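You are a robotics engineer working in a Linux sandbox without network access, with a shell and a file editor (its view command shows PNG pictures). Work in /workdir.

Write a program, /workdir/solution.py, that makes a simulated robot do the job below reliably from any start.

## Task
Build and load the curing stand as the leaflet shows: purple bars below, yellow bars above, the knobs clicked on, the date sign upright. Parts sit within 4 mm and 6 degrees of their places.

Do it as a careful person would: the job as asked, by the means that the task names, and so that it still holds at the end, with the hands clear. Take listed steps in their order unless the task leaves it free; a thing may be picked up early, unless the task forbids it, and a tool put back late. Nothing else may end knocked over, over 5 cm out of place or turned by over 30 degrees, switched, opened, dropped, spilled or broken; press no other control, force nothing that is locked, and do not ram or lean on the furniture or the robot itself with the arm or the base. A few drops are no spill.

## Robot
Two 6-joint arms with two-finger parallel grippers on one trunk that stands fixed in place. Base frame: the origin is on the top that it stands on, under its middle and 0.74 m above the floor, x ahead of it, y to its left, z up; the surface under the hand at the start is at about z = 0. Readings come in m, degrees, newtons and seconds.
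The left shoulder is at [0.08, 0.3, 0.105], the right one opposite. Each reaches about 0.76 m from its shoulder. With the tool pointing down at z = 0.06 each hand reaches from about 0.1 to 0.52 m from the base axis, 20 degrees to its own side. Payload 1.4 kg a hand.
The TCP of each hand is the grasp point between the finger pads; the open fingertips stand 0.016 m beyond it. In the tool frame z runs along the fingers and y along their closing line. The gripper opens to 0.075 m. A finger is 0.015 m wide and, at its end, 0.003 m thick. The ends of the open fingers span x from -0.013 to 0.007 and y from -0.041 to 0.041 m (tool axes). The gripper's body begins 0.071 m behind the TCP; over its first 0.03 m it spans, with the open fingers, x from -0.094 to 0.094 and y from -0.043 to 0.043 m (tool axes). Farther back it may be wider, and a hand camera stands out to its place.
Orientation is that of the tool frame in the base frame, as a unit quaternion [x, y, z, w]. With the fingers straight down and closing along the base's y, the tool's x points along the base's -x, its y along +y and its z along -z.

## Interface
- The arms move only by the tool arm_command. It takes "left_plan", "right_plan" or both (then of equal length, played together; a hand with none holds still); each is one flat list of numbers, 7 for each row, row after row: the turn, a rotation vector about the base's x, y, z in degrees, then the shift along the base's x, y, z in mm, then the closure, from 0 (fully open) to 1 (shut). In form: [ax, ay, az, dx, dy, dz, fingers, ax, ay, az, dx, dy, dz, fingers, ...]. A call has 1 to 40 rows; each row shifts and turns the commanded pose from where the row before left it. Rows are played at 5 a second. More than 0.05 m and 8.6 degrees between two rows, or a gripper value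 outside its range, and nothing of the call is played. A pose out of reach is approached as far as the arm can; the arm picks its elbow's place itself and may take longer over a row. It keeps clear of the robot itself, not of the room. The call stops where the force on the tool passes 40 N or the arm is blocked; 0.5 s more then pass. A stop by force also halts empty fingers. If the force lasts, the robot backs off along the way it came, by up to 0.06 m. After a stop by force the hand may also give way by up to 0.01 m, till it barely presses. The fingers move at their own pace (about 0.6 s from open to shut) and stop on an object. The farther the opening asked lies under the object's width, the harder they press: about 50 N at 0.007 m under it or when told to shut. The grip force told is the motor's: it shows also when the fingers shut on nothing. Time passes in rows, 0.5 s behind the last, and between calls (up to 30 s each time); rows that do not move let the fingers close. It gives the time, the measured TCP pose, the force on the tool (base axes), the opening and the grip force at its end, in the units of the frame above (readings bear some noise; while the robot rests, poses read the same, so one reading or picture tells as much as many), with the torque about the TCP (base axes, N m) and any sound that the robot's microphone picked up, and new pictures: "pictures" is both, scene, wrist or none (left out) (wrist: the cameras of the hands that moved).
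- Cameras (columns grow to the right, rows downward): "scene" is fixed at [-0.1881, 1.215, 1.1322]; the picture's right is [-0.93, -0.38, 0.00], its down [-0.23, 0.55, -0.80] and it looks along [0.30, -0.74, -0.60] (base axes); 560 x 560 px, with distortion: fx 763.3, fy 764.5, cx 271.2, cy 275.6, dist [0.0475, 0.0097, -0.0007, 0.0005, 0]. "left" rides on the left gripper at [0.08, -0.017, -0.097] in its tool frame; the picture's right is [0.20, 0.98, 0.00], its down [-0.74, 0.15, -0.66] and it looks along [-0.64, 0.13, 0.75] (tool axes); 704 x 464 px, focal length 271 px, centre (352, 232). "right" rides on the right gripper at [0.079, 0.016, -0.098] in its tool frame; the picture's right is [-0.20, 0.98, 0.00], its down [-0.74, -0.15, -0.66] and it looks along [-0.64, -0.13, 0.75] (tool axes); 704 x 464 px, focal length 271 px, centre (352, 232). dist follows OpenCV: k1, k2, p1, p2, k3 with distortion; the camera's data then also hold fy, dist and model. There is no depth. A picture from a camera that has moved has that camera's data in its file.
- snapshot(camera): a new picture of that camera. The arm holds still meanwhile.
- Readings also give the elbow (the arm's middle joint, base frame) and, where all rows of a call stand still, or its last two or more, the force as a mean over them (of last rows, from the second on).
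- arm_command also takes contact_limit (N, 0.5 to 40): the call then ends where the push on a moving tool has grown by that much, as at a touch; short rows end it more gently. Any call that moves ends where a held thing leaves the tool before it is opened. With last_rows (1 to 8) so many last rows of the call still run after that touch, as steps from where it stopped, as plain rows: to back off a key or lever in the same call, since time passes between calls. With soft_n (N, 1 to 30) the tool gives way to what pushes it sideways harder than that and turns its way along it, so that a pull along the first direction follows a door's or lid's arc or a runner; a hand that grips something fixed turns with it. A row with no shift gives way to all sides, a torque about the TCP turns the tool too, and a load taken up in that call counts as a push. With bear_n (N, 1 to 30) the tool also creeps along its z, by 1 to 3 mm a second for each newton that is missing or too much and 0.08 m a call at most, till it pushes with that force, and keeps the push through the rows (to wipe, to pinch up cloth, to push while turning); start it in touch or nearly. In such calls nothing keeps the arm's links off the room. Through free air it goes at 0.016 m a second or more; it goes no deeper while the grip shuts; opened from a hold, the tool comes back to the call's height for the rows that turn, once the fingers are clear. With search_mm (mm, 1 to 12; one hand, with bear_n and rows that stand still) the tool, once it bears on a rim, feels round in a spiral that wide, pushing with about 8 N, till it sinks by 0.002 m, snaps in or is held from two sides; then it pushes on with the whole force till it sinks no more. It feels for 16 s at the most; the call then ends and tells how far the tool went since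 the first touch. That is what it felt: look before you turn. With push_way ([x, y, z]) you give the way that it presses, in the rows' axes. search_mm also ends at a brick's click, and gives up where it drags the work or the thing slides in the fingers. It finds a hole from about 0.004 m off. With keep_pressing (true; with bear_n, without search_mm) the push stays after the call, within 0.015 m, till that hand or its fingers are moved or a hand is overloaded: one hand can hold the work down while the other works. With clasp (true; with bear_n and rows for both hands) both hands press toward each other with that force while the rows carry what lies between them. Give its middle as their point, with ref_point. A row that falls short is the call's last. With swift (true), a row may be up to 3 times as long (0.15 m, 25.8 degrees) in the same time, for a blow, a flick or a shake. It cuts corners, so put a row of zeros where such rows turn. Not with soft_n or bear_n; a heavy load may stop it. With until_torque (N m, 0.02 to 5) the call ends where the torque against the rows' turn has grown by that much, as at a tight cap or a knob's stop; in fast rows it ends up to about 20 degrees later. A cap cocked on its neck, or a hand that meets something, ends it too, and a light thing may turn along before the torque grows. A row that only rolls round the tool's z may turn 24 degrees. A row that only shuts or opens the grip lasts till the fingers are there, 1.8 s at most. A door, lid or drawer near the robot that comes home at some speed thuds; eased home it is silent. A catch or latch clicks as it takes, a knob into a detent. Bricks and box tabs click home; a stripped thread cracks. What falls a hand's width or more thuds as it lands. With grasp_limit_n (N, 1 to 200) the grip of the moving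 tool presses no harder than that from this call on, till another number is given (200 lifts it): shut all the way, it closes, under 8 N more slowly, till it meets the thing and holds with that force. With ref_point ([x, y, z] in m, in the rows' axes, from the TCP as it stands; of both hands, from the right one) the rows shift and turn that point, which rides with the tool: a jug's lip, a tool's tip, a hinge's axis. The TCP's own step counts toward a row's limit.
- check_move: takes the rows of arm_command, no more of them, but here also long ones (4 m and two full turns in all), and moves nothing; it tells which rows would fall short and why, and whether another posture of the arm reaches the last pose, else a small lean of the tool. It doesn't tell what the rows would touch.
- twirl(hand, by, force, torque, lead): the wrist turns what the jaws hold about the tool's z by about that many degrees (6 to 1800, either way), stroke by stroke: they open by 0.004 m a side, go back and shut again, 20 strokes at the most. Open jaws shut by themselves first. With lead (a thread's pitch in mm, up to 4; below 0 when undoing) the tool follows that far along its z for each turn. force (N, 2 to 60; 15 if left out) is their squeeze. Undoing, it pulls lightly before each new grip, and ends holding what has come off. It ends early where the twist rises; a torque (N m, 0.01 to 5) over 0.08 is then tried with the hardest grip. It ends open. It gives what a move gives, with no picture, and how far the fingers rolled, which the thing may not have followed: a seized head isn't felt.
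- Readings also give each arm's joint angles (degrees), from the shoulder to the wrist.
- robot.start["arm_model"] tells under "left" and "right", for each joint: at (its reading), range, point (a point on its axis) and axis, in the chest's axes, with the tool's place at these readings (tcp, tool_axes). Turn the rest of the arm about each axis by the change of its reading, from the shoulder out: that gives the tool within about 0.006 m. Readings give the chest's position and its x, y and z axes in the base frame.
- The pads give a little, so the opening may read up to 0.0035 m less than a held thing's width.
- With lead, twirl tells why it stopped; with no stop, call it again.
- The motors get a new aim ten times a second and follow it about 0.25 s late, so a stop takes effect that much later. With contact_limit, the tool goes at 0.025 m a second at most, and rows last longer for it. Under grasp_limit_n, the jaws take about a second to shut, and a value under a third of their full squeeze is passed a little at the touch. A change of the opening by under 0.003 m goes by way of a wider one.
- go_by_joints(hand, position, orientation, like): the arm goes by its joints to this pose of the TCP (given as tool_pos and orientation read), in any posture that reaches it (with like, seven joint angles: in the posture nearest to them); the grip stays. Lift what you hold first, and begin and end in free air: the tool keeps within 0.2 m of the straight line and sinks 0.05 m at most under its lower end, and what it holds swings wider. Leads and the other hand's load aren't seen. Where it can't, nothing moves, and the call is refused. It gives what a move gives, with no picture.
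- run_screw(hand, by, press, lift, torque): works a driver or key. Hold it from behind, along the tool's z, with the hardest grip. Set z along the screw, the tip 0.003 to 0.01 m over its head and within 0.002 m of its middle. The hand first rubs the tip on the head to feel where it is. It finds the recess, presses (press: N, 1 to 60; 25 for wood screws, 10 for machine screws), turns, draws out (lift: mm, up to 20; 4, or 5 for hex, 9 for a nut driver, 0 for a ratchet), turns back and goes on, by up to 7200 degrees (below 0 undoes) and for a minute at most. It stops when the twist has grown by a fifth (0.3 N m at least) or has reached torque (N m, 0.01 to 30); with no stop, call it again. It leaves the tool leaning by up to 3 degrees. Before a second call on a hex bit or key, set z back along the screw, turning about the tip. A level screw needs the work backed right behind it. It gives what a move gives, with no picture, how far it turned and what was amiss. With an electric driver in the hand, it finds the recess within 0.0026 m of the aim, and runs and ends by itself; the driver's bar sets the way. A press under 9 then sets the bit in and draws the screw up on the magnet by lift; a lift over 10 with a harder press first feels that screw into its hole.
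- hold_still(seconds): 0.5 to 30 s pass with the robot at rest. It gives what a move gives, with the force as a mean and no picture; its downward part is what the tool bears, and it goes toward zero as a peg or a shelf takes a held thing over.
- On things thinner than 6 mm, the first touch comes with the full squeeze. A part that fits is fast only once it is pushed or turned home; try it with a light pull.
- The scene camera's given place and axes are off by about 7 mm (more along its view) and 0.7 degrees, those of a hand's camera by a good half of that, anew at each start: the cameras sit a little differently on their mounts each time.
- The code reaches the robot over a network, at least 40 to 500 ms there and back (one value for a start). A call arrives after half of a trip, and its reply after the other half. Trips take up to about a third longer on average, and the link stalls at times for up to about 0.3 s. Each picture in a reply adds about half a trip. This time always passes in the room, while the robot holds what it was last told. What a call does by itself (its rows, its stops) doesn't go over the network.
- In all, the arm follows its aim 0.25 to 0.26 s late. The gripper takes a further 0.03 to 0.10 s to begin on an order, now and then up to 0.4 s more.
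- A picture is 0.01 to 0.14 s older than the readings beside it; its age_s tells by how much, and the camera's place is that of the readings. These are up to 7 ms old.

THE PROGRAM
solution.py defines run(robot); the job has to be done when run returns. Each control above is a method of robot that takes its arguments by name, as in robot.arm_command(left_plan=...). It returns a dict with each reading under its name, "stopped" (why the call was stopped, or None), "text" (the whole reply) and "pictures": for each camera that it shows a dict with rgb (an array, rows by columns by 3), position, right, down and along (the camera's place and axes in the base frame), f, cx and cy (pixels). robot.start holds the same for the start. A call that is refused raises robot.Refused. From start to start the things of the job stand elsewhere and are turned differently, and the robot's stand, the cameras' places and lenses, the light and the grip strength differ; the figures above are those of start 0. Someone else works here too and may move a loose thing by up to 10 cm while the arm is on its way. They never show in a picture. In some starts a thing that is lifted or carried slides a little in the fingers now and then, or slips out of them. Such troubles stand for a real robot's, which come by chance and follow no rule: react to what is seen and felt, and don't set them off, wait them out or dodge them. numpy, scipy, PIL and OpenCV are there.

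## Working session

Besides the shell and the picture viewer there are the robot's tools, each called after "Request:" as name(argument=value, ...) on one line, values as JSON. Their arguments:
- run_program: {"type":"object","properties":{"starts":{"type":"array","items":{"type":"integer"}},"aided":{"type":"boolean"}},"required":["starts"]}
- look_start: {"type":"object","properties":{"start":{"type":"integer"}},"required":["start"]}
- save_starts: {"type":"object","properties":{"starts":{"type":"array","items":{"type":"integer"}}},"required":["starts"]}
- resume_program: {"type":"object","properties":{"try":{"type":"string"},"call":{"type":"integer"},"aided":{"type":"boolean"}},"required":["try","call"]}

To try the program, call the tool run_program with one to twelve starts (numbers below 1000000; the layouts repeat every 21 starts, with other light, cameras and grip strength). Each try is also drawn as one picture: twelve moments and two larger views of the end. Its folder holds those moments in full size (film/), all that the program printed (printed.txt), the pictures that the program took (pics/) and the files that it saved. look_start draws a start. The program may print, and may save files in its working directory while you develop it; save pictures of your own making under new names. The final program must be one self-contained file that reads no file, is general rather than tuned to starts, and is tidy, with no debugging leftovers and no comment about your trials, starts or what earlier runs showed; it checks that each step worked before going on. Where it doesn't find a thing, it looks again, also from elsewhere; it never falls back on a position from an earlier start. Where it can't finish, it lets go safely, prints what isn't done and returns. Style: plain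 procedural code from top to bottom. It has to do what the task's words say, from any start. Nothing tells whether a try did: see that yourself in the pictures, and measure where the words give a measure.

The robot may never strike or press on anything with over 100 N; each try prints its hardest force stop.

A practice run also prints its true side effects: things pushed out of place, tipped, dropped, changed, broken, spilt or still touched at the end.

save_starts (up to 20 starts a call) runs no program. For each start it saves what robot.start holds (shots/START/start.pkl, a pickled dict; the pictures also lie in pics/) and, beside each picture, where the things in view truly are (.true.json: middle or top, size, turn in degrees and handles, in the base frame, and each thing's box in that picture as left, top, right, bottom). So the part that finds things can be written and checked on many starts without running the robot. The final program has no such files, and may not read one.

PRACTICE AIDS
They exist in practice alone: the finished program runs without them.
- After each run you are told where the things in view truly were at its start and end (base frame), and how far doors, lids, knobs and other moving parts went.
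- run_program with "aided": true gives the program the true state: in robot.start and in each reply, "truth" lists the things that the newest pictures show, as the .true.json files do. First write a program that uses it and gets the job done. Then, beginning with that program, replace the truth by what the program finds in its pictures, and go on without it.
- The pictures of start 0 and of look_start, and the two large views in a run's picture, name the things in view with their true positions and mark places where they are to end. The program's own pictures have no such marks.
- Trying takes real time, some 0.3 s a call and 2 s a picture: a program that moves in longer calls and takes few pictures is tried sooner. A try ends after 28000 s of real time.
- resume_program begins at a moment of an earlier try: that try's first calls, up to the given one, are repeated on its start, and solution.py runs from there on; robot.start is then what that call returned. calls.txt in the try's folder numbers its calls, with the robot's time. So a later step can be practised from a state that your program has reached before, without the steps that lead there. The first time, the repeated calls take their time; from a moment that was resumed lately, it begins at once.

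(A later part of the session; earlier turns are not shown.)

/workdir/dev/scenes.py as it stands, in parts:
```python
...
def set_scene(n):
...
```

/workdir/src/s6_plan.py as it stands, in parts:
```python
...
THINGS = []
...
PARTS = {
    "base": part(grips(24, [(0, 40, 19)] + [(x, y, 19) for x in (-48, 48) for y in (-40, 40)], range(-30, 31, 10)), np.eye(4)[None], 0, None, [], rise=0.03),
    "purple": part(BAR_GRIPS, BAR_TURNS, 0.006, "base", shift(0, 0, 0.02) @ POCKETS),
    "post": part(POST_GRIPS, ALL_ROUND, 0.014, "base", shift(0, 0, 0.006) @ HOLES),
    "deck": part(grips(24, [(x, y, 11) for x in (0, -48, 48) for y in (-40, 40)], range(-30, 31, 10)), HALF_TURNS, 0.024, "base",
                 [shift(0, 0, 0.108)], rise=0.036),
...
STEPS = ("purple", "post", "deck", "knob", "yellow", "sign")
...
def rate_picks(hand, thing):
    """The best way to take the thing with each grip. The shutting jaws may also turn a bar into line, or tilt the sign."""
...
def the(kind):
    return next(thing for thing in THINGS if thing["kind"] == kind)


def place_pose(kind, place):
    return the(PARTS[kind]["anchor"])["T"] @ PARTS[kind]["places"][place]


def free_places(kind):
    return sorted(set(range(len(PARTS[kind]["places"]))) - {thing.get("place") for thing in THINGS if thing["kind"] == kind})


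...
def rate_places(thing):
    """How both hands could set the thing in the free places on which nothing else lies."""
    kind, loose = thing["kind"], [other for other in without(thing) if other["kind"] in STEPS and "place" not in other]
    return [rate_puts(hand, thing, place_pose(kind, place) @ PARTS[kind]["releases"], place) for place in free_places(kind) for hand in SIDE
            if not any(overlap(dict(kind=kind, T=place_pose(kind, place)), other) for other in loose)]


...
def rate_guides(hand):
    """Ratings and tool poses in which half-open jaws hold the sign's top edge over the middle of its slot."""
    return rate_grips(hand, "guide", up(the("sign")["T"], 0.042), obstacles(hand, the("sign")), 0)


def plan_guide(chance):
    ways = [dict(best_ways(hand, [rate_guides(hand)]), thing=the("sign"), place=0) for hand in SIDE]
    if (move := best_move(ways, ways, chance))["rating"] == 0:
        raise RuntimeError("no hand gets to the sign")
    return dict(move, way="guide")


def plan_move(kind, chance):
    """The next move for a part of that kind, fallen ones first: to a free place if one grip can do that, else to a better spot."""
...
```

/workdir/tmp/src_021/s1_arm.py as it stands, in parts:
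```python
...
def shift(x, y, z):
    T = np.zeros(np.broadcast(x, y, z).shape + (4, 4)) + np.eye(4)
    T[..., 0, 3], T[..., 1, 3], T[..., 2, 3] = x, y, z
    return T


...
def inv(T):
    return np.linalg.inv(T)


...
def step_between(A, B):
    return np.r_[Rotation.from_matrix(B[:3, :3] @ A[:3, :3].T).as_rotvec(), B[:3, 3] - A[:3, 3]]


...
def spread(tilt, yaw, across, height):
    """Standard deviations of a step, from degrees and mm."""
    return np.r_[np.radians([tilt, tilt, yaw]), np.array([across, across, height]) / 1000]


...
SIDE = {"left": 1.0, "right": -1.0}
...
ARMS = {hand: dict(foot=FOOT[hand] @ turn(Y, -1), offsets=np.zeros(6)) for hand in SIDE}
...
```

```bash
cd /workdir/src; cat s3_*.py s5_*.py
```

```text
from s2_shapes import *


# ---------------------------------------------------------------- pictures and edge fits

def ramp(x, start, end):
    return np.clip((x - start) / (end - start), 0, 1)


def project(view, points):
    c = (points - view["C"][:3, 3]) @ view["C"][:3, :3]
    return c[..., :2] / np.maximum(c[..., 2:], 1e-3) * view["f"] + view["centre"]


def in_frame(view, uv, border=0):
    return ((uv >= border) & (uv <= np.array(view["open"].shape[::-1]) - 1 - border)).all(-1)


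def rays(view, uv):
    return unit(np.concatenate([(uv - view["centre"]) / view["f"], np.ones(uv.shape[:-1] + (1,))], -1)) @ view["C"][:3, :3].T


def depth_map(view, things):
    """How far along each pixel's ray the nearest of the things lies."""
    depth = np.full(view["open"].shape, np.inf, np.float32)
    for thing in things:
        shape, inside = SHAPES[thing["kind"]], dict(view, C=inv(thing["T"]) @ view["C"])
        for corners, faces in zip(shape["solids"], shape["planes"]):
            if apply(inv(inside["C"]), corners)[:, Z].min() > 0.005:
                outline = cv2.convexHull(project(inside, corners).round().astype(np.int32))
                v, u = np.nonzero(cv2.fillConvexPoly(np.zeros(depth.shape, np.uint8), outline, 1))
                rate = rays(inside, np.c_[u, v]) @ faces[:, :3].T
                entry = np.where(rate < 0, faces @ inside["C"][:, 3] / np.maximum(-rate, 0.02), 0)
                depth[v, u] = np.minimum(depth[v, u], entry.max(1))
    return depth


def hand_parts(view):
    half = view["width"] / 2
    return [dict(kind=kind, T=view["tool"] @ shift(0, y, 0)) for kind, y in (("finger", half), ("thumb", -half), ("palm", 0))]


def place_view(view):
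    """Works out where the hand and its camera were, by the present calibration."""
    view["tool"] = tool_of(view["hand"], true_joints(view["hand"], view["read"]))
    view["C"] = view["tool"] @ ARMS[view["hand"]]["mount"]


def make_view(reply, hand):
    """A hand's picture with the table's tint taken out, and how like each material its pixels are."""
    picture = reply["pictures"][hand]
    image = cv2.GaussianBlur(picture["rgb"].astype(np.float32), (0, 0), 0.6)
    view = dict(hand=hand, read=told_joints(reply, hand), width=reply[hand + "_gripper_width"],
                f=picture["f"], centre=np.array([picture["cx"], picture["cy"]]) - 0.5, open=image[..., 0] >= 0)
    place_view(view)
    view["open"] = cv2.erode(depth_map(view, hand_parts(view)), np.ones((15, 15))) > 1
    way = rays(view, np.dstack(np.meshgrid(np.arange(image.shape[1]), np.arange(image.shape[0]))))
    ground = view["C"][:2, 3] + way[..., :2] * view["C"][2, 3] / np.maximum(-way[..., 2:], 1e-3)
    soft = cv2.GaussianBlur(image, (0, 0), 0.7)
    log = np.log(soft + 8)
    warmth, green = log[..., 0] - log[..., 2], log[..., 1] - (log[..., 0] + log[..., 2]) / 2
    grey = view["open"] & (np.abs(warmth - 0.1) < 0.35) & (np.abs(green) < 0.07) & (soft[..., 1] > 35) & (soft.max(2) < 235)
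    table = grey & (np.abs(ground - [0.27, 0.05]) < [0.27, 0.65]).all(-1)
    table = table if table.sum() > 500 else grey
    tint, level = np.ones(3, np.float32), 120.0
    if table.any():
        table &= warmth <= np.percentile(warmth[table], 60)
        tint, level = np.median(soft[table] / soft[table][:, 1:2], axis=0), float(np.median(soft[table][:, 1]))
    R, G, B = cv2.split(soft / tint)
    chroma, hue = (R - B) / (0.5 * level + 0.5 * R), (G - B) / np.maximum(R - B, 4)
    warm = ramp(chroma, 0.14, 0.30) * ramp(hue, 0.30, 0.42)
    purple = ramp((np.minimum(R, 0.55 * B + 0.45 * R) - G) / (R + 25), 0.01, 0.045) * ramp(chroma, 0.55, 0.4)
    red = ramp(chroma, 0.2, 0.45) * ramp(hue, 0.33, 0.22) * ramp((R - G) / (R + 10), 0.25, 0.4)
    view["image"] = image / tint
    dark = ramp(np.abs(chroma), 0.3, 0.14) * ramp(G / level, 0.75, 0.45)
    like = dict(warm=warm, purple=purple, red=red, yellow=warm * (0.5 + 0.5 * ramp(hue, 0.64, 0.74)),
                dark=dark, paper=ramp(G / level, 0.8, 1.9))
    like["not table"] = np.max([ramp(np.abs(chroma), 0.06, 0.16), ramp(G / level, 0.55, 0.35), ramp(G / level, 1.25, 1.55)], 0)
    view["like"] = {material: (255 * values).astype(np.uint8) for material, values in like.items()}
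    return view


def hidden(eye, points, thing, grow):
    """Which of the points lie behind the thing, grown by so much, as seen from the eye."""
    shape, back = SHAPES[thing["kind"]], inv(thing["T"])
    eye = back[:3, :3] @ eye + back[:3, 3]
    sight = apply(back, points) - eye
    toward = shape["middles"] - eye
    near = (toward**2).sum(1) - (unit(sight) @ toward.T) ** 2 < (np.linalg.norm(shape["halves"], axis=1) + 0.003) ** 2
    out = np.zeros(len(points), bool)
    for k in np.nonzero(near.any(0))[0]:
        faces, i = shape["planes"][k], np.nonzero(near[:, k] & ~out)[0]
        rate = sight[i] @ faces[:, :3].T
        t = (grow - faces[:, :3] @ eye - faces[:, 3]) / np.where(np.abs(rate) < 1e-12, 1e-12, rate)
        out[i] = np.where(rate < 0, t, 0).max(1) < np.where(rate >= 0, t, 1).min(1)
    return out


def seen_edges(view, thing, others):
    """The thing's edge points in the picture, their outward normals, and how a step shifts them."""
    shape, T, C = SHAPES[thing["kind"]], thing["T"], view["C"]
    facing = np.einsum("nkj,nj->nk", shape["normals"], (inv(T) @ C[:, 3])[:3] - shape["points"]) > 0
    i = np.nonzero((facing[:, 0] != facing[:, 1]) | (shape["sharp"] & facing[:, 0]))[0]
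    points = apply(T, shape["points"][i])
    ok = in_frame(view, project(view, points), 4) & ((points - C[:3, 3]) @ C[:3, 2] > 0.02)
    ok[ok] = ~hidden(C[:3, 3], points[ok], thing, -0.0002)
    for other in others:
        if other is not thing and ok.any():
            ok[ok] = ~hidden(C[:3, 3], points[ok], other, 0.0008)
    i, points = i[ok], points[ok]
    uv = project(view, points)
    along = unit(project(view, points + 1e-4 * shape["tangents"][i] @ T[:3, :3].T) - uv)
    normal = along[:, ::-1] * [-1, 1]
    outward = project(view, points + 1e-4 * shape["normals"][i].sum(1) @ T[:3, :3].T) - uv
    normal *= np.where((outward * normal).sum(1) < 0, -1, 1)[:, None]
    c = (points - C[:3, 3]) @ C[:3, :3]
    slide = np.c_[normal, -(normal * c[:, :2]).sum(1) / c[:, 2]] * (view["f"] / c[:, 2:]) @ C[:3, :3].T
    return dict(index=i, uv=uv, normal=normal, outline=facing[i, 0] != facing[i, 1],
                J=np.c_[np.cross(points - T[:3, 3], slide), slide])


def across(image, edges, reach):
    """The image's values along each edge point's normal, in steps of half a pixel."""
    steps = np.arange(-reach - 1, reach + 1.1, 0.5)[:, None]
    normal, total = edges["normal"][:, None], 0
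    for aside in (-1, 0, 1):
        xy = (edges["uv"][:, None] + steps * normal + aside * normal[..., ::-1] * [-1, 1]).astype(np.float32)
        total = total + cv2.remap(image, xy, None, cv2.INTER_CUBIC, borderMode=cv2.BORDER_REPLICATE) / 3
    return total


def edge_strength(view, edges, reach):
    colours = across(view["image"], edges, reach)
    return np.linalg.norm(colours[:, 2:] - colours[:, :-2], axis=2)[:, 1:-1]


def edge_offsets(view, edges, sigma):
    """How far along its normal the nearest strong edge lies from each point, and its weight."""
    reach = int(2.5 * sigma + 2)
    G = edge_strength(view, edges, reach)
    steps = np.arange(-reach + 0.5, reach, 0.5)
    peaks = (G[:, 1:-1] >= G[:, :-2]) & (G[:, 1:-1] > G[:, 2:])
    score = peaks * np.sqrt(G[:, 1:-1]) * np.exp(-0.5 * (steps / sigma) ** 2)
    n, j = np.arange(len(G)), score.argmax(1)
    before, top, after = G[n, j], G[n, j + 1], G[n, j + 2]
    offset = steps[j] + peaks[n, j] * 0.25 * (before - after) / np.minimum(before - 2 * top + after, -1e-6)
    return offset, peaks[n, j] * ramp(top, 2, 14) / (1 + (offset / (0.6 * sigma)) ** 2) ** 2


def likeness(view, kind):
    return view["like"][MATERIAL.get(kind, "warm")] / np.float32(255)


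def edges_in(views, thing, others):
    """For each view, the seen edges of the thing and of what rides on it (kinds and poses in its frame)."""
    group = [thing] + [dict(kind=kind, T=thing["T"] @ T) for kind, T in thing.get("riders", ())]
    for view in views:
        for member in group:
            if thing["kind"] == "jaws":
                edges = seen_edges(view, thing if view["width"] > 0.07 else dict(thing, kind="shut jaws"), [])
            else:
                edges = seen_edges(view, member, list(others) + group[1:] + group[:member is not thing] + hand_parts(view))
            if len(edges["uv"]) >= 5:
                yield view, dict(edges, kind=member["kind"], J=edges["J"] @ carried_to(member["T"][:3, 3] - thing["T"][:3, 3]))


def search_pose(views, thing, sigma, others):
    """Tries many poses round the thing's and keeps the one whose edges lie best on the pictures'."""
    tables, J = [], []
    for view, edges in edges_in(views, thing, others):
        strength = edge_strength(view, edges, 30)
        table = strength / (strength + 15) * np.where(edges["outline"], 1.0, 0.5)[:, None]
        if thing["kind"] != "jaws":
            like = across(likeness(view, edges["kind"]), edges, 30)
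            table += 0.7 * (like[:, :-4] - like[:, 4:]) * edges["outline"][:, None]
        tables.append(table.astype(np.float32))
        J.append(edges["J"] * sigma)
    if not tables:
        return
    some = slice(None, None, 1 + sum(map(len, J)) // 700)
    table, J = np.vstack(tables)[some], np.vstack(J)[some]
    best, size = np.zeros((1, 6)), np.sqrt((J**2).sum(1).mean())
    for scale in (1.3, 0.6, 0.3, 0.15, 0.07):
        blurred = cv2.GaussianBlur(table, (0, 1), max(1.0, 0.4 * scale * size))
        tries = np.vstack([best, best[RANDOM.integers(len(best), size=500)] + scale * RANDOM.normal(size=(500, 6))])
        columns = np.clip(np.rint(2 * tries @ J.T + 60), 0, 120).astype(int)
        score = 120 * blurred[np.arange(len(J)), columns].mean(1) - 0.5 * (tries**2).sum(1)
        best = tries[np.argsort(-score)[:5]]
    thing["T"] = moved(thing["T"], best[0] * sigma)


def edge_terms(view, edges, sigma):
    """Normal equations for the step that brings the edges onto the picture's."""
    offset, weight = edge_offsets(view, edges, sigma)
    weight = weight * min(1, 150 / len(weight)) / (0.6 * sigma) ** 2
    return edges["J"].T @ (edges["J"] * weight[:, None]), edges["J"].T @ (weight * offset)


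def agreement(views, thing, others):
    """How well the pictures bear out the thing's outline and colour (0 to 1), and how much of it they show."""
    marks = [np.zeros(0)]
    for view, edges in edges_in(views, thing, others):
        mark = ramp(edge_offsets(view, edges, 2.2)[1], 0.05, 0.4)
        if thing["kind"] != "jaws":
            mark = mark * ramp(across(likeness(view, edges["kind"]), edges, 3)[:, :6].max(1), 0.05, 0.4)
        marks.append(mark[edges["outline"]])
    marks = np.concatenate(marks)
    return marks.sum() / (len(marks) + 2), len(marks)


def fit(views, thing, sigma, others=(), search=True):
    """Moves the thing, by about sigma at most, onto its edges in the views; gives the agreement."""
    first = thing["T"]
    if search:
        search_pose(views, thing, sigma, others)
    for width in (2.0, 1.5, 1.0, 0.8):
        H, g = np.diag(1 / sigma**2), step_between(thing["T"], first) / sigma**2
        for view, edges in edges_in(views, thing, others):
            terms = edge_terms(view, edges, width)
            H, g = H + terms[0], g + terms[1]
        thing["T"] = moved(thing["T"], np.linalg.solve(H, g))
    thing["doubt"] = np.sqrt(np.diag(np.linalg.inv(H)))
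    thing["match"], thing["shown"] = agreement(views, thing, others)
    return thing["match"]


def refit(views, thing, sigma, others):
    """A fitted copy of the thing; a far-off pose is taken only where it matches clearly better than a close one."""
    close, far = dict(thing), dict(thing)
    return far if fit(views, far, 3 * sigma, others) > fit(views, close, sigma, others) + 0.08 else close


def refit_along(views, thing, sigma, others):
    """A fitted copy of a long thing. Its long edges match even after a push along them, so a poor match is checked for that."""
    first = refit(views, thing, sigma, others)
    tries = [dict(thing, T=first["T"] @ shift(x, 0, 0)) for x in np.arange(-0.096, 0.1, 0.008) if first["match"] < 0.8]
    for seen in tries:
        fit(views, seen, sigma * [1, 1, 1, 2, 2, 1], others)
    return max([first] + tries, key=lambda seen: seen["match"] * min(1, seen["shown"] / (0.7 * first["shown"] + 1)) + 0.1 * (seen is first))
from s4_cal import *


# ---------------------------------------------------------------- finding things

CELL = 0.004
GROUND = np.stack(np.meshgrid(np.arange(-0.08, 0.68, CELL), np.arange(-1.0, 0.8, CELL), [0.0], indexing="ij"), -1)[:, :, 0]
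STANDING = shift(0, 0, 0.0296)
# The ways in which a thing can rest on the table; the first is the one that it is laid out in.
BAR_RESTS = [STANDING, shift(0, 0, 0.0122) @ turn(X, 90), shift(0, 0, 0.0441) @ turn(Y, 90)]
RESTS = {"purple": BAR_RESTS, "yellow": BAR_RESTS, "leaflet": [turn(Y, 30)], "post": [shift(-0.063, 0, 0.01) @ turn(Y, 90)],
         "knob": [np.eye(4), shift(-0.011, 0, 0.0115) @ turn(Y, 90)]}
YAWS = {"base": np.arange(0, 360, 5), "post": np.arange(0, 360, 6), "knob": np.arange(0, 360, 30), "leaflet": [-3, 0, 3]}
BARS = ("purple", "yellow")
COLOURED = (*BARS, "knob")
SURE = 0.62  # the least agreement with which a thing counts as found


def from_above(views, kind, heights, known):
    """For each height, a map of how like the kind's material the spots look, where no known thing hides or mimics them."""
    total = np.zeros((len(heights),) + GROUND.shape[:2] + (2,), np.float32)
    alike = [thing for thing in known if kind not in COLOURED or thing["kind"] in (kind, "leaflet")]
    for view in views:
        free = view["open"] & np.isinf(depth_map(view, alike))
        sight = np.where(free, depth_map(view, known if kind in COLOURED else []), 0)
        layers = np.dstack([likeness(view, kind), np.minimum(sight, 9)])
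        for k, z in enumerate(heights):
            spots = GROUND + [0, 0, z]
            like, reach = cv2.split(cv2.remap(layers, project(view, spots).astype(np.float32), None, cv2.INTER_NEAREST))
            seen = np.linalg.norm(spots - view["C"][:3, 3], axis=-1) < reach
            total[k] += np.dstack([like * seen, seen])
    return total[..., 0] / (total[..., 1] + 0.2)


def filling(kind, T, spots):
    """Weights that count the spots inside the thing for it, and those close round it against it."""
    gap = gaps(spots.reshape(-1, 3), dict(kind=kind, T=T)).reshape(spots.shape[:-1])
    inside, round_it = gap < 0, (gap > 0.003) & (gap < 0.013)
    return (inside / inside.sum() - 0.7 * round_it / round_it.sum()).astype(np.float32)


def likely_poses(views, kind, rest, known, count, where):
    """The poses at which the thing's shape best fills a patch of its colour, with their scores."""
    corners = apply(rest, np.vstack(SHAPES[kind]["solids"]))
    heights = min(corners[:, Z].max(), 0.11) * np.array([0.15, 0.45, 0.62, 0.9])
    maps = from_above(views, kind, heights, known)
    steps = CELL * np.arange(-(n := int(np.linalg.norm(corners[:, :2], axis=1).max() / CELL) + 4), n + 1)
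    template = filling(kind, rest, np.stack(np.meshgrid(steps, steps, heights, indexing="ij"), -1))
    yaws, scores = YAWS.get(kind, np.arange(0, 180, 6)), []
    for yaw in yaws:
        turned = cv2.warpAffine(template, cv2.getRotationMatrix2D((n, n), float(yaw), 1), template.shape[:2])
        scores.append(sum(cv2.filter2D(layer, -1, turned[..., k], borderType=cv2.BORDER_CONSTANT) for k, layer in enumerate(maps)))
    best = np.max(scores, 0) * where
    i, j = np.nonzero((best >= cv2.dilate(best, np.ones((7, 7)))) & (best > 0.08))
    order = np.argsort(-best[i, j])[:count]
    return [(best[i, j], shift(*GROUND[i, j]) @ turn(Z, yaws[np.argmax([s[i, j] for s in scores])]) @ rest) for i, j in zip(i[order], j[order])]


def likely_tumbles(views, kind, known, where):
    """Poses in any attitude, also on top of other things, at which the shape best fills a volume of its colour."""
    volume = np.moveaxis(from_above(views, kind, np.arange(0, 0.23, 1.5 * CELL), known), 0, -1)
    corners = np.vstack(SHAPES[kind]["solids"])
    middle, half = (corners.max(0) + corners.min(0)) / 2, np.ptp(corners, axis=0) / 2
    spots = RANDOM.uniform(-half - 0.013, half + 0.013, (600, 3))
    weights, cell = filling(kind, shift(*-middle), spots), CELL * np.array([1, 1, 1.5])
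    smooth = ndimage.gaussian_filter(volume, half.min() / cell) - 0.7 * ndimage.gaussian_filter(volume, half.max() / cell)
    smooth *= where[..., None]
    peaks = np.argwhere((smooth == ndimage.maximum_filter(smooth, 9)) & (smooth > 0.08))
    poses = []
    for peak in sorted(peaks, key=lambda peak: -smooth[tuple(peak)])[:4] * 3:
        best = shift(*(GROUND[0, 0] + peak * cell))[None]
        for scale in (9, 0.5, 0.3, 0.2, 0.1):
            tries = shift(*RANDOM.normal(size=(3, 1000)) * min(scale, 0.5) * half.max() * 0.6)
            tries[:, :3, :3] = Rotation.from_rotvec(scale * RANDOM.normal(size=(1000, 3))).as_matrix()
            tries = np.vstack([best, best[RANDOM.integers(len(best), size=1000)] @ tries])
            cells = np.moveaxis((apply(tries, spots) - GROUND[0, 0]) / cell, -1, 0)
            score = ndimage.map_coordinates(volume, cells, order=0) @ weights
            best = tries[np.argsort(-score)[:8]]
        poses.append((score.max() * where[tuple(peak[:2])], best[0] @ shift(*-middle)))
    return poses


def overlap(thing, other):
    return (gaps(apply(thing["T"], SHAPES[thing["kind"]]["points"][::5] * 0.9), other) < 0).mean() > 0.05


def contents(thing):
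    """The single things that a found thing consists of."""
    if thing["kind"] == "holder":
        return [thing, dict(kind="sign", T=thing["T"] @ shift(0, 0, 0.008), on="holder")]
    if thing["kind"] == "full rack":
        return [dict(thing, kind="rack")] + [dict(kind="post", T=thing["T"] @ shift(x / 1000, 0, 0.006), on="rack") for x in RACK_HOLES]
    return [thing]


def on_table(views, kind, count, known, rests=1, where=True):
    """Candidates for things of that kind that rest on the table besides the known ones; more of them while too few match."""
    tries = []
    for rest in RESTS.get(kind, [np.eye(4)])[:rests]:
        for rank, (score, T) in enumerate(likely_poses(views, kind, rest, known, count + (4 if len(tries) else 16), where)):
            if rank >= count + 4 and sum(thing["match"] > SURE for thing in tries) >= count:
                break
            tries.append(dict(kind=kind, T=T, score=score))
            fit(views, tries[-1], spread(0.01, 2 if kind in ("base", "deck") else 6, 6, 0.01), known)
            if kind == "holder":
                tries[-1]["match"] = (tries[-1]["match"] + agreement(views, contents(tries[-1])[1], known + tries[-1:])[0]) / 2
    return tries


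def tumbled(views, kind, known, where):
    """Candidates for a thing of that kind that has fallen and lies anyhow."""
    tries = [dict(kind=kind, T=T, score=score, tumbled=True) for score, T in likely_tumbles(views, kind, known, where)]
    for thing in tries:
        fit(views, thing, spread(8, 8, 5, 5), known)
        fit(views, thing, spread(3, 3, 2, 2), known)
        if kind in ("post", "knob"):
            thing["T"] = thing["T"] @ turn(Z, np.degrees(np.arctan2(thing["T"][Z, Y], thing["T"][Z, X])))
    tries = [thing for thing in tries if kind != "knob" or thing["T"][Z, Z] > -0.4]
    return [thing for thing in tries if not any(overlap(thing, other) for other in known)]


def find(views, kind, count, known, where=True):
    """The likeliest so many things of that kind that stand on the table besides the known ones."""
    found, tries = [], on_table(views, kind, count, known, where=where)
    while len(found) < count and tries:
        best = max(tries, key=lambda thing: thing["score"] * thing["match"])
        found.append(best)
        tries = [thing for thing in tries if thing is not best and not overlap(thing, best)]
    for thing in found:
        fit(views, thing, spread(0.01, 3, 3, 0.01), known + found)
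    return found


def leaflet_line(pairs):
    """The cells along the foot of the leaning leaflets, from the spots on them that two views show."""
    feet = [np.zeros(0)]
    for a, b, uv_a, uv_b in pairs:
        ray_a, ray_b, line = rays(a, uv_a), rays(b, uv_b), b["C"][:3, 3] - a["C"][:3, 3]
        normal = np.cross(ray_a, ray_b)
        spots = a["C"][:3, 3] + ray_a * ((np.cross(line, ray_b) * normal).sum(1) / (normal**2).sum(1))[:, None]
        feet.append((spots @ [1, 0, -np.tan(np.radians(30))])[(spots[:, Z] > 0.03) & (spots[:, Z] < 0.3)])
    votes = (np.abs(np.concatenate(feet) - GROUND[:, :1, X]) < 0.008).sum(1) * (GROUND[:, 0, X] > 0.4)
    return np.abs(GROUND[..., X] - GROUND[votes.argmax(), 0, X]) < 0.015


def map_patches(views, kind, heights, least, known):
    """For each cell, how far it is from the patches of that kind, of so many cells at least, that are no part of the job."""
    patch = from_above(views, kind, heights, known).min(0) > 0.55
    for thing in known:
        patch[patch] = gaps(GROUND[patch] + [0, 0, 0.02], thing) > (0.1 if thing["kind"] == "leaflet" else 0.02)
    _, labels, stats, _ = cv2.connectedComponentsWithStats(patch.astype(np.uint8))
    patch &= stats[labels, cv2.CC_STAT_AREA] > least
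    return CELL * (cv2.distanceTransform((~patch).astype(np.uint8), cv2.DIST_L2, 5) - 1)
```

```bash
cd /workdir/dev; cat lg.py hook.py sv.py ld.py scenes.py; ls ../runs | tail -30
```

```text
from ld import *
from s6_plan import *
def runs(n): return sorted(glob.glob('/workdir/runs/%03d_*'%n))
def log(run):
    if isinstance(run,int): run=runs(run)[0]
    elif '/' not in run: run='/workdir/runs/'+run
    out={}
    with open(run+'/log.pk','rb') as f:
        while True:
            try: n,name,kw,r,state=pickle.load(f)
            except EOFError: break
            out[n]=(name,kw,r,state)
    return out
def view_at(L,n,hand=None):
    name,kw,r,state=L[n]; hand=hand or list(r['pictures'])[0]
    r=dict(r,pictures={k:dict(p,rgb=cv2.imdecode(p['rgb'],1)) for k,p in r['pictures'].items()})
    ARMS.update(state[0]); THINGS[:]=state[1]
    return make_view(r,hand)
def pics(L): return [n for n in L if L[n][2].get('pictures') and L[n][0]!='start']
def commands(L,h):
    T=told_tool(L[min(L)][2],h); out={}
    for n in L:
        for row in np.reshape(L[n][1].get(h+'_plan',[]),(-1,7)): T=moved(T,np.r_[np.radians(row[:3]),row[3:6]/1e3])
        out[n]=T
    return out
def torque(r,h):
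    q=told_joints(r,h); A=tool_of(h,q,True); J=np.array([step_between(A,B) for B in tool_of(h,q+.01*np.eye(6),True)])/np.radians(.01)
    return J@np.r_[r[h+'_ft_torque'],r[h+'_ft_force']]


# ======== development only
import pickle as _pk, time as _tm, os as _os, traceback as _tb
np.set_printoptions(precision=2, suppress=True, linewidth=200)
class _Logged:
    def __init__(s, robot, n=0):
        s._r, s.n, s.start, s.Refused = robot, n, robot.start, robot.Refused
        s.f = open('log.pk', 'wb'); s._put('start', {}, robot.start)
    def _put(s, name, kw, r):
        q = dict(r)
        if q.get('pictures'):
            q['pictures'] = {k: dict(p, rgb=cv2.imencode('.png', np.asarray(p['rgb']))[1]) for k, p in q['pictures'].items()}
        state = (dict((h, {k: v for k, v in a.items() if k != 'view'}) for h, a in ARMS.items()), [dict(t) for t in THINGS]) if q.get('pictures') else None
        _pk.dump((s.n, name, kw, q, state), s.f); s.f.flush()
    def __getattr__(s, name):
        def call(**kw):
            if s.n > CAP[0]: raise KeyError('call cap')
            try: r = getattr(s._r, name)(**kw)
            except s.Refused as e: print('REFUSED', name, e); raise
            s.n += 1; s._put(name, kw, r); CALL[0] = s.n
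            if r.get('truth'): TRUTH[:] = r['truth']
            if r.get('heard') and r['heard'] != 'snap': print('  [%d] heard: %s' % (s.n, r['heard']))
            if r.get('stopped'): print('  [%d] stopped: %s' % (s.n, r['stopped']))
            return r
        return call
CAP = [1150]; CALL = [0]; TRUTH = []
def truth(thing):
    if not TRUTH: return ''
    c = apply(thing['T'], np.vstack(SHAPES[thing['kind']]['solids'])); c = (c.min(0) + c.max(0)) / 2
    t = min(TRUTH, key=lambda t: np.linalg.norm(t['centre'] - c))
    return 'TRUE %s %s yaw %s tilt %s' % (t['name'].split()[-1], np.array(t['centre']) * 1e3, t['yaw'], t['tilt'])
def dbg(*a): print('[%d]' % CALL[0], *a)
def checkpoint(): _pk.dump(({h: {k: v for k, v in a.items() if k != 'view'} for h, a in ARMS.items()}, THINGS, CLUTTER.astype(np.float32), CALIBRATION, LITTER.astype(np.float32), STRUCK, LAST_SEEN), open('cp%03d.pk' % CALL[0], 'wb'))
def restore(robot):
    def when(run_, n): return float([l for l in open('/workdir/runs/%s/calls.txt' % run_) if l.split()[0] == n][0].split()[1])
    run_, n, cap = min((l.split() for l in open('/workdir/dev/resume.txt')), key=lambda l: abs(when(*l[:2]) - robot.start['t'])); CAP[0] = int(n) + int(cap)
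    a, t, c, cal, lit, st, ls = _pk.load(open('/workdir/runs/%s/cp%03d.pk' % (run_, int(n)), 'rb'))
    for h in a: a[h].setdefault('aim', joints_of(h, a[h]['command'], True)); a[h].setdefault('load', None); a[h]['view'] = dict(hand=h, f=271., centre=np.array([351.5, 231.5]), open=np.ones((464, 704), bool))
    ARMS.update(a); THINGS[:] = t; CLUTTER[:] = c; CALIBRATION[:] = cal; LITTER[:] = lit; STRUCK.update(st); LAST_SEEN.update(ls); robot.n = CALL[0] = int(n)
_run = run
def run(robot):
    t0 = _tm.time(); robot = _Logged(robot)
    try:
        if robot.start['t'] > 1: restore(robot); go_on(robot)
        else: _run(robot)
    except Exception: print(_tb.format_exc())
    print(' ' * 2400 + 'real %.0f s, cpu %.0f s' % (_tm.time() - t0, _tm.process_time()))
from lg import *
import s8_survey as S, s4_cal
from s8_survey import *
import time
S.dbg=print
def survey_views(run):
    L=log(run); r0=L[0][2]
    CALIBRATION[:]=0
    for hand in SIDE:
        ARMS[hand].clear(); ARMS[hand].update(foot=FOOT[hand]@turn(1,-1),offsets=np.zeros(6),mount=inv(told_tool(r0,hand))@told_camera(r0['pictures'][hand]))
    R=[L[n][2] for n in pics(L)[:16]]
    return L,[dict(r,pictures={k:dict(p,rgb=cv2.imdecode(p['rgb'],1)) for k,p in r['pictures'].items()}) for r in R]
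def replay(run):
    L,R=survey_views(run); it=iter(R); V=[]
    S.swing_to=lambda *a: None
    def look(robot,hand): V.append(make_view(next(it),hand)); return V[-1]
    S.look=look; S.survey(None); return L,V
if __name__=='__main__':
    f0=S.find
    def find(views,kind,*a,**k):
        out=f0(views,kind,*a,**k); print(kind,[(t['T'][:2,3].round(3),round(np.degrees(np.arctan2(t['T'][1,0],t['T'][0,0]))),round(t['score'],2),round(t['match'],2)) for t in out]); return out
    S.find=find
    t=time.time(); L,V=replay(sys.argv[1]); print(time.time()-t)
    for t in L[0][2].get("truth") or []: print(t['name'],t['centre'],t['yaw'])
    show([draw(V[k],THINGS,scale=1) for k in (8,11,12,13,14,15)],2)
import sys,pickle,glob; sys.path.insert(0,'/workdir/src')
import numpy as np
np.set_printoptions(precision=2,suppress=True,linewidth=200)
def replies(run):
    return [(h,r) for h,T,r,prev in pickle.load(open(f'/workdir/runs/{run}/log.pkl','rb')) if h in r.get('pictures',{})]
SURV=['006_start2']+sorted(f.split('/')[-1] for f in glob.glob('/workdir/runs/007_*') if glob.glob(f+'/log.pkl'))
import cv2
def init(R):
    import s1_arm as a, s4_cal as c
    c.CALIBRATION[:]=0
    for hand in a.SIDE:
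        r=[r for h,r in R if h==hand][0]
        a.ARMS[hand]=dict(foot=a.FOOT[hand]@a.turn(1,-1),offsets=np.zeros(6),mount=a.inv(a.told_tool(r,hand))@a.told_camera(r['pictures'][hand]))
def draw(v,things,others=None,scale=2,crop=None,extra=()):
    import s3_see as s
    im=cv2.resize(np.clip(v['image'],0,255).astype(np.uint8)[:,:,::-1],None,fx=scale,fy=scale,interpolation=cv2.INTER_CUBIC); U=[]
    for t in things:
        uv=s.seen_edges(v,t,others if others is not None else list(things)+s.hand_parts(v))['uv']; U.append(uv)
        for p in uv: cv2.circle(im,tuple((((p+.5)*scale-.5)*16).astype(int)),10,(255,0,0) if t['kind'] not in('purple',) else (0,255,0),-1,cv2.LINE_AA,4)
    if isinstance(crop,str):
        a=np.vstack(U); crop=np.r_[np.maximum(a.min(0)-14,0),a.max(0)+14] if len(a) else [0,0,50,50]
    if crop is not None:
        c=(np.array(crop)*scale).astype(int); im=im[c[1]:c[3],c[0]:c[2]]
    return im
def show(ims,cols=2,scale=1):
    from mont import mont
    mont(ims,'/workdir/tmp/m.png',cols,scale)
KIND={'curing stand base':'base','slatted deck':'deck','corner post':'post','new lavender soap bar':'purple','new calendula soap bar':'yellow','date sign':'sign','post knob':'knob'}
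def truth_things(R):
    import s1_arm as a
    out={}
    for h,r in R:
        for t in r.get('truth') or []:
            k=KIND[t['name']]; c=t['centre']
            z={'purple':.03,'yellow':.03,'post':.006,'sign':.008}.get(k,0)
            out[(k,round(c[0],2),round(c[1],2))]=dict(kind=k,T=a.shift(c[0],c[1],z)@a.turn(2,t['yaw'])@a.shift(0,0.0145*(k=='base'),0))
    return list(out.values())

def save_cal(run,extra=None):
    import s1_arm as a
    pickle.dump((dict(a.ARMS),None,extra),open(f'/workdir/runs/{run}/cal.pkl','wb'))
def load_cal(run):
    import s1_arm as a
    arms,T,extra=pickle.load(open(f'/workdir/runs/{run}/cal.pkl','rb')); a.ARMS.update(arms)
    return extra
from top import *
from s6_plan import *
import json
def truth_scene(n):
    out={}
    for f in glob.glob(f'/workdir/shots/{n}/pics/*.true.json'):
        for t in json.load(open(f))['things']:
            k=KIND[t['name']]; c=t['centre']; z={'purple':.0296,'yellow':.0296,'post':.006,'sign':.008}.get(k,0)
            out[(k,round(c[0],2),round(c[1],2))]=dict(kind=k,T=shift(c[0],c[1],z)@turn(2,t['yaw'])@shift(0,0.0145*(k=='base'),0))
    A=list(out.values()); of=lambda k:[t for t in A if t['kind']==k]
    for s in of('sign'): A.append(dict(kind='holder',T=s['T']@shift(0,0,-.008)))
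    P=of('post')
    if len(P)==4:
        c=np.mean([t['T'][:3,3] for t in P],0); d=P[0]['T'][:3,3]-P[1]['T'][:3,3]; A.append(dict(kind='rack',T=shift(c[0],c[1],0)@turn(Z,np.degrees(np.arctan2(d[1],d[0])))))
    d=of('deck')[0]['T']; A.append(dict(kind='leaflet',T=shift(d[0,3]+.072,d[1,3]+.2,0)@turn(Y,30)))
    return A+[dict(kind='trunk',T=np.eye(4))]+[dict(kind='pedestal',T=FOOT[h]) for h in SIDE]
def set_scene(n):
    if isinstance(n,str): load_cal(n); A,C=pickle.load(open(f'../runs/{n}/scene.pkl','rb'))
    else:
        A,C=truth_scene(n),1
        for h in SIDE: ARMS[h].update(foot=FOOT[h]@turn(Y,-1),offsets=np.zeros(6))
    for t in A:
        if t['kind']=='sign' and t['T'][0,1]<0: t['T']=t['T']@turn(Z,180)
    THINGS[:]=A; CLUTTER[:]=C; LITTER[:]=pickle.load(open(f'../runs/{n}/litter.pkl','rb')) if isinstance(n,str) else 1
016_start48
016_start49
016_start50
016_start51
016_start53
016_start54
016_start55
017_start44
018_start64
018_start66
018_start70
018_start73
018_start74
018_start76
018_start77
018_start78
018_start79
018_start82
019_start79
020_start74
021_start100
021_start101
021_start103
021_start104
021_start84
021_start85
021_start87
021_start88
021_start95
021_start98
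```

```bash
cd /workdir/dev; export OMP_NUM_THREADS=1 OPENBLAS_NUM_THREADS=1
cat > t_j.py <<'E'
from scenes import *
import time,sys
from s8_survey import count_placed
MOUNT=shift(0.08,0,-0.097)
for n in (SURV+[6,7,9,10]+list(range(12,20)))[int(sys.argv[1])::2]:
    set_scene(n); t0=time.time(); msg=[]
    for h in SIDE: ARMS[h].setdefault('mount',MOUNT)
    for kind in STEPS:
        sc=[]
        for _ in range(8):
            if not free_places(kind): break
            try: m=plan_move(kind,0)
            except RuntimeError as e:
                loose=[t for t in THINGS if t['kind']==kind and 'place' not in t]; p=free_places(kind)[0]
                if loose: sc.append('X%s'%loose[0]['T'][:2,3]); loose[0].update(T=place_pose(kind,p),place=p)
                else: THINGS.append(dict(kind=kind,T=place_pose(kind,p),place=p))
                continue
            if m['way']=='nudge':
                d=(m['put']-m['take'])[:3,3]; sc.append('nudge%s%s%.0f'%(m['thing']['T'][:2,3],d[:2],m['rating'])); m['thing']['T']=shift(*d*(1-0.008/np.linalg.norm(d)))@m['thing']['T']
            elif m['place'] is None: sc.append('relay%s%.0f'%(m['thing']['T'][:2,3],m['rating'])); m['thing']['T']=m['put']@inv(PARTS[kind]['grips'][m['grip']])
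            else:
                if m['rating']<9 or kind in('sign','deck'): sc.append('%s%d:%.1f'%(m['hand'][0],m['grip'],m['rating']))
                m['thing'].update(T=place_pose(kind,m['place']),place=m['place'])
                if kind=='sign':
                    try: g=plan_guide(0); sc.append('guide %s%d:%.1f'%(g['hand'][0],g['grip'],g['rating']))
                    except RuntimeError as e: sc.append('noguide')
                    rating,tools=rate_guides(m['hand']); steps=np.array([step_between(m['put'],t) for t in tools.reshape(-1,4,4)])
                    k=np.argmax(rating.ravel()-20*(np.abs(steps)>spread(7,7,14,14)).any(1)); sc.append('near %.1f %s %s'%(rating.ravel()[k],(steps[k,3:]*1e3).round(),np.degrees(steps[k,:3]).round()))
        if sc: msg.append(kind+' '+' '.join(sc))
    print(n,the('base')['T'][:2,3],'%.0fs'%(time.time()-t0),'; '.join(msg),flush=True)
E
(timeout 560 python t_j.py 0 > ../tmp/j0.txt 2>&1 &) ; timeout 560 python t_j.py 1 > ../tmp/j1.txt 2>&1; sleep 10; cat ../tmp/j0.txt ../tmp/j1.txt
```

```text
006_start2 [0.32 0.18] 15s deck l5:15.3; sign l4:15.1 guide l96:15.6 near 6.8 [6. 0. 2.] [ 0. -5.  0.]
007_start22 [ 0.32 -0.12] 17s deck r8:15.5; yellow r65:6.8; sign l5:14.6 guide l96:14.5 near 6.3 [ 6. -0.  2.] [-0. -5. -0.]
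007_start25 [0.32 0.2 ] 17s deck l2:15.0; sign l4:14.3 guide l96:15.5 near 6.8 [6. 0. 2.] [ 0. -5.  0.]
007_start29 [0.31 0.18] 14s deck l2:15.5; sign l5:14.9 guide l96:15.5 near 6.8 [ 6. -0.  2.] [-0. -5.  0.]
6 [ 0.31 -0.13] 12s deck r12:15.6; sign l5:14.6 guide l96:14.6 near 6.4 [ 6. -1.  2.] [-0. -5.  0.]
9 [ 0.33 -0.21] 12s deck r10:15.1; yellow nudge[ 0.62 -0.39][ 0.04 -0.  ]13 nudge[ 0.65 -0.4 ][ 0.04 -0.  ]12 nudge[ 0.68 -0.4 ][ 0.04 -0.  ]12 nudge[ 0.71 -0.4 ][ 0.02 -0.03]12 X[ 0.73 -0.42]; sign l37:13.5 guide r94:15.5 near 6.4 [8. 0. 1.] [ 0. -5.  0.]
12 [ 0.3  -0.23] 11s deck r10:15.1; sign r4:13.9 guide r94:15.6 near 6.9 [6. 0. 2.] [ 0. -5.  0.]
14 [ 0.32 -0.  ] 14s deck r6:15.0; sign l4:15.0 guide l96:15.2 near 6.6 [ 6. -0.  2.] [-0. -5. -0.]
16 [0.32 0.09] 13s deck l13:15.3; sign l4:15.0 guide l96:15.4 near 6.8 [ 6. -0.  2.] [-0. -5.  0.]
18 [0.28 0.12] 12s deck l5:15.6; sign l4:15.0 guide l96:15.4 near 6.7 [ 6. -0.  2.] [-0. -5. -0.]
007_start21 [ 0.25 -0.06] 15s purple r21:8.6; deck r6:15.2; sign l38:11.4 guide r96:15.5 near -1.0 [2. 9. 1.] [-1.  0. -0.]
007_start24 [0.18 0.03] 36s deck l4:15.5; yellow relay[ 0.59 -0.13]14; sign l6:13.3 guide l107:11.7 near 4.5 [ 6. -1.  2.] [-1. -5. -0.]
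007_start26 [ 0.31 -0.12] 15s deck r8:15.5; sign l5:14.5 guide l96:14.4 near 6.3 [6. 1. 2.] [ 0. -5. -0.]
007_start32 [0.23 0.33] 40s deck l4:14.8; knob relay[0.39 0.78]15; yellow relay[0.58 0.14]13; sign X[0.28 0.71]
7 [ 0.33 -0.08] 12s deck r6:15.3; sign l5:14.8 guide l96:14.9 near 6.5 [6. 0. 2.] [ 0. -5.  0.]
10 [0.29 0.18] 14s deck l2:15.2; sign l4:15.1 guide l96:15.5 near 6.8 [ 6. -1.  2.] [-1. -5.  0.]
13 [ 0.3  -0.03] 12s deck r12:15.6; sign l16:12.9 guide r107:12.0 near -1.0 [ -7. -15.   1.] [ -32.  -89. -152.]
15 [ 0.29 -0.21] 11s deck r9:15.1; sign r36:14.1 guide r94:15.6 near 7.8 [7. 4. 1.] [  51.   36. -167.]
17 [0.31 0.18] 12s deck l5:15.5; sign l4:15.0 guide l96:15.5 near 6.8 [6. 1. 2.] [ 1. -5. -0.]
19 [0.31 0.28] 13s deck l3:15.1; sign l5:14.8 guide l95:15.6 near 6.7 [6. 0. 2.] [ 0. -5. -0.]
```

```bash
cd /workdir/dev; grep -n -A22 "^def stand_upright" ../tmp/src_021/s9_work.py; cat ed.py; cat > t_p.py <<'E'
from scenes import *
set_scene(9)
for t in THINGS: print(t['kind'],t['T'][:3,3],round(np.degrees(np.arctan2(t['T'][1,0],t['T'][0,0]))))
E
python t_p.py; ls ../runs | grep -E "start(9|30|51|72|93)$"
```

```text
179:def stand_upright(robot, hand, seat):
180-    """Lets the sign drop to the slot's floor between half-open jaws, and guides its top edge upright with them."""
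181-    sign, slot = ARMS[hand]["load"], place_pose("sign", 0)
182-    pinched = the("base")["T"] @ seat @ shift(0, 0, 0.037)
183-    guide = moved(pinched, np.r_[np.radians(5) * slot[:3, X], up(slot, 0.042)[:3, 3] - pinched[:3, 3]]) @ shift(0, 0, -0.037) @ inv(sign["grip"])
184-    relax(robot, hand)
185-    for attempt in range(4):
186-        if attempt:
187-            ease(robot, hand, guide)
188-            settle(robot, hand, guide, 0.0012)
189-        set_jaws(robot, hand, 0.0075)
190-        if not attempt:
191-            ease(robot, hand, guide, 0.001)
192-        set_jaws(robot, hand, 0.018)
193-        ease(robot, hand, up(guide, 0.025))
194-        seen = refit([look(robot, hand)], dict(sign, T=slot), spread(3, 0.5, 0.5, 0.7), without(sign))
195-        dbg('  upright', '%.2f %d' % (seen['match'], seen['shown']), (inv(slot) @ seen['T'])[:3, 3] * 1e3, np.degrees(step_between(np.eye(4), inv(slot) @ seen['T'])[:3]), truth(seen))
196-        if abs(seen["T"][Z, Y]) < np.sin(np.radians(3.5)):
197-            break
198-
199-
200-def check_place(view, thing):
201-    """Looks whether a placed part sits well. One that two views in a row show out of its place counts as loose again."""
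def P(n):
    import glob; return glob.glob('/workdir/src/s%s_*.py'%n)[0]
def sub(n,a,b,new):
    p=P(n); s=open(p).read(); assert s.count(a)==1,(p,a,s.count(a)); i=s.index(a); j=s.index(b,i) if b else len(s); open(p,'w').write(s[:i]+new+s[j:])
def rep(n,a,new):
    p=P(n); s=open(p).read(); assert s.count(a)==1,(p,a,s.count(a)); open(p,'w').write(s.replace(a,new))
base [ 0.33 -0.21  0.  ] -88
deck [ 0.46 -0.22  0.  ] -90
post [ 0.41 -0.46  0.01] -90
post [ 0.41 -0.51  0.01] -90
post [ 0.41 -0.56  0.01] -90
post [ 0.41 -0.61  0.01] -90
purple [ 0.27 -0.03  0.03] 9
purple [0.27 0.02 0.03] 0
purple [ 0.16 -0.15  0.03] 78
purple [0.3  0.12 0.03] -131
yellow [ 0.62 -0.39  0.03] 85
yellow [ 0.59 -0.27  0.03] 168
yellow [ 0.18 -0.48  0.03] -163
yellow [ 0.24 -0.58  0.03] -96
sign [0.48 0.02 0.01] -76
knob [ 0.41 -0.01  0.  ] 9
holder [0.48 0.02 0.  ] -76
rack [ 0.41 -0.53  0.  ] 91
leaflet [ 0.53 -0.02  0.  ] 0
trunk [0. 0. 0.] 0
pedestal [0.06 0.3  0.  ] 0
pedestal [ 0.06 -0.3   0.  ] 0
015_start51
016_start51
```

```bash
cd /workdir/dev; export OMP_NUM_THREADS=1 OPENBLAS_NUM_THREADS=1; grep -E "yellow (left|right)|Trouble|built|Not done" ../runs/016_start51/printed.txt | cut -c1-200; cat > t_p.py <<'E'
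from scenes import *
import s6_plan as S
set_scene(9)
for h in SIDE: ARMS[h].setdefault('mount',shift(0.08,0,-0.097))
t=[t for t in THINGS if t['kind']=='yellow'][0]
p=rate_picks('right',t); print(p['ratings'].round(1))
for pl in rate_places(t): print(pl['hand'],pl['place'],np.nonzero(pl['ratings']>0)[0])
E
python t_p.py
```

```text
Trouble: the knob part is not where it was
Trouble: the right arm was stopped: stopped in row 19 (right hand): the held thing left the tool; the commanded pose is now the measured one
Trouble: the stand is not where it was
Trouble: the stand is not where it was
[643] yellow right grip 5 place 3 15.8 [ 0.58 -0.27  0.03]
[670] yellow right grip 5 place 1 15.5 [ 0.23 -0.58  0.03]
[696] yellow right grip 4 place 2 14.9 [ 0.18 -0.48  0.03]
[722] yellow right grip 21 place 0 8.9 [ 0.61 -0.4   0.03]
The stand is built and loaded.
[-0.4 -0.4 -0.4 -0.4 -0.4 -0.4 -0.4 -0.4 -0.4 -0.4 -0.4 -0.4 -0.4 -0.4 -0.4 -0.4 -0.4 -0.4 -0.4 -0.4 -0.4 -0.4 -0.4 -0.4 -0.4 -0.4 -0.4 -0.4 -0.4 -0.4 -0.4 -0.4 -0.4 -0.4 -0.4 -0.4 -0.4 -0.4 -0.4
 -0.4 -0.4 -0.4 -0.4 -0.4 -0.4 -0.4 -0.4 -0.4 -0.4 -0.4 -0.4 -0.4 -0.4 -0.4 -0.5 -0.5 -0.5 -0.5 -0.5 -0.5 -0.5 -0.5 -0.5 -0.5 -0.5 -0.5 -0.5 -0.5 -0.5 -0.5 -0.5 -0.5 -0.5 -0.5 -0.5 -0.5]
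left 0 [23 26 64]
right 0 [ 4  5  6 11 12 13 18 19 20 21 23 25 26 59 60 61 62 63 64 71 72 73 74 75]
left 1 []
right 1 [ 4  5  6 10 11 12 13 18 19 20 21 23 25 26 59 60 61 62 63 64 71 72 73 74 75]
left 2 []
right 2 [ 3  4  5  6 10 11 12 13 18 19 20 21 23 25 26 59 60 61 62 63 64 71 72 73 74 75]
left 3 []
right 3 [ 3  4  5  6 10 11 12 13 18 19 20 21 23 25 26 59 60 61 62 63 64 71 72 73 74 75]
```

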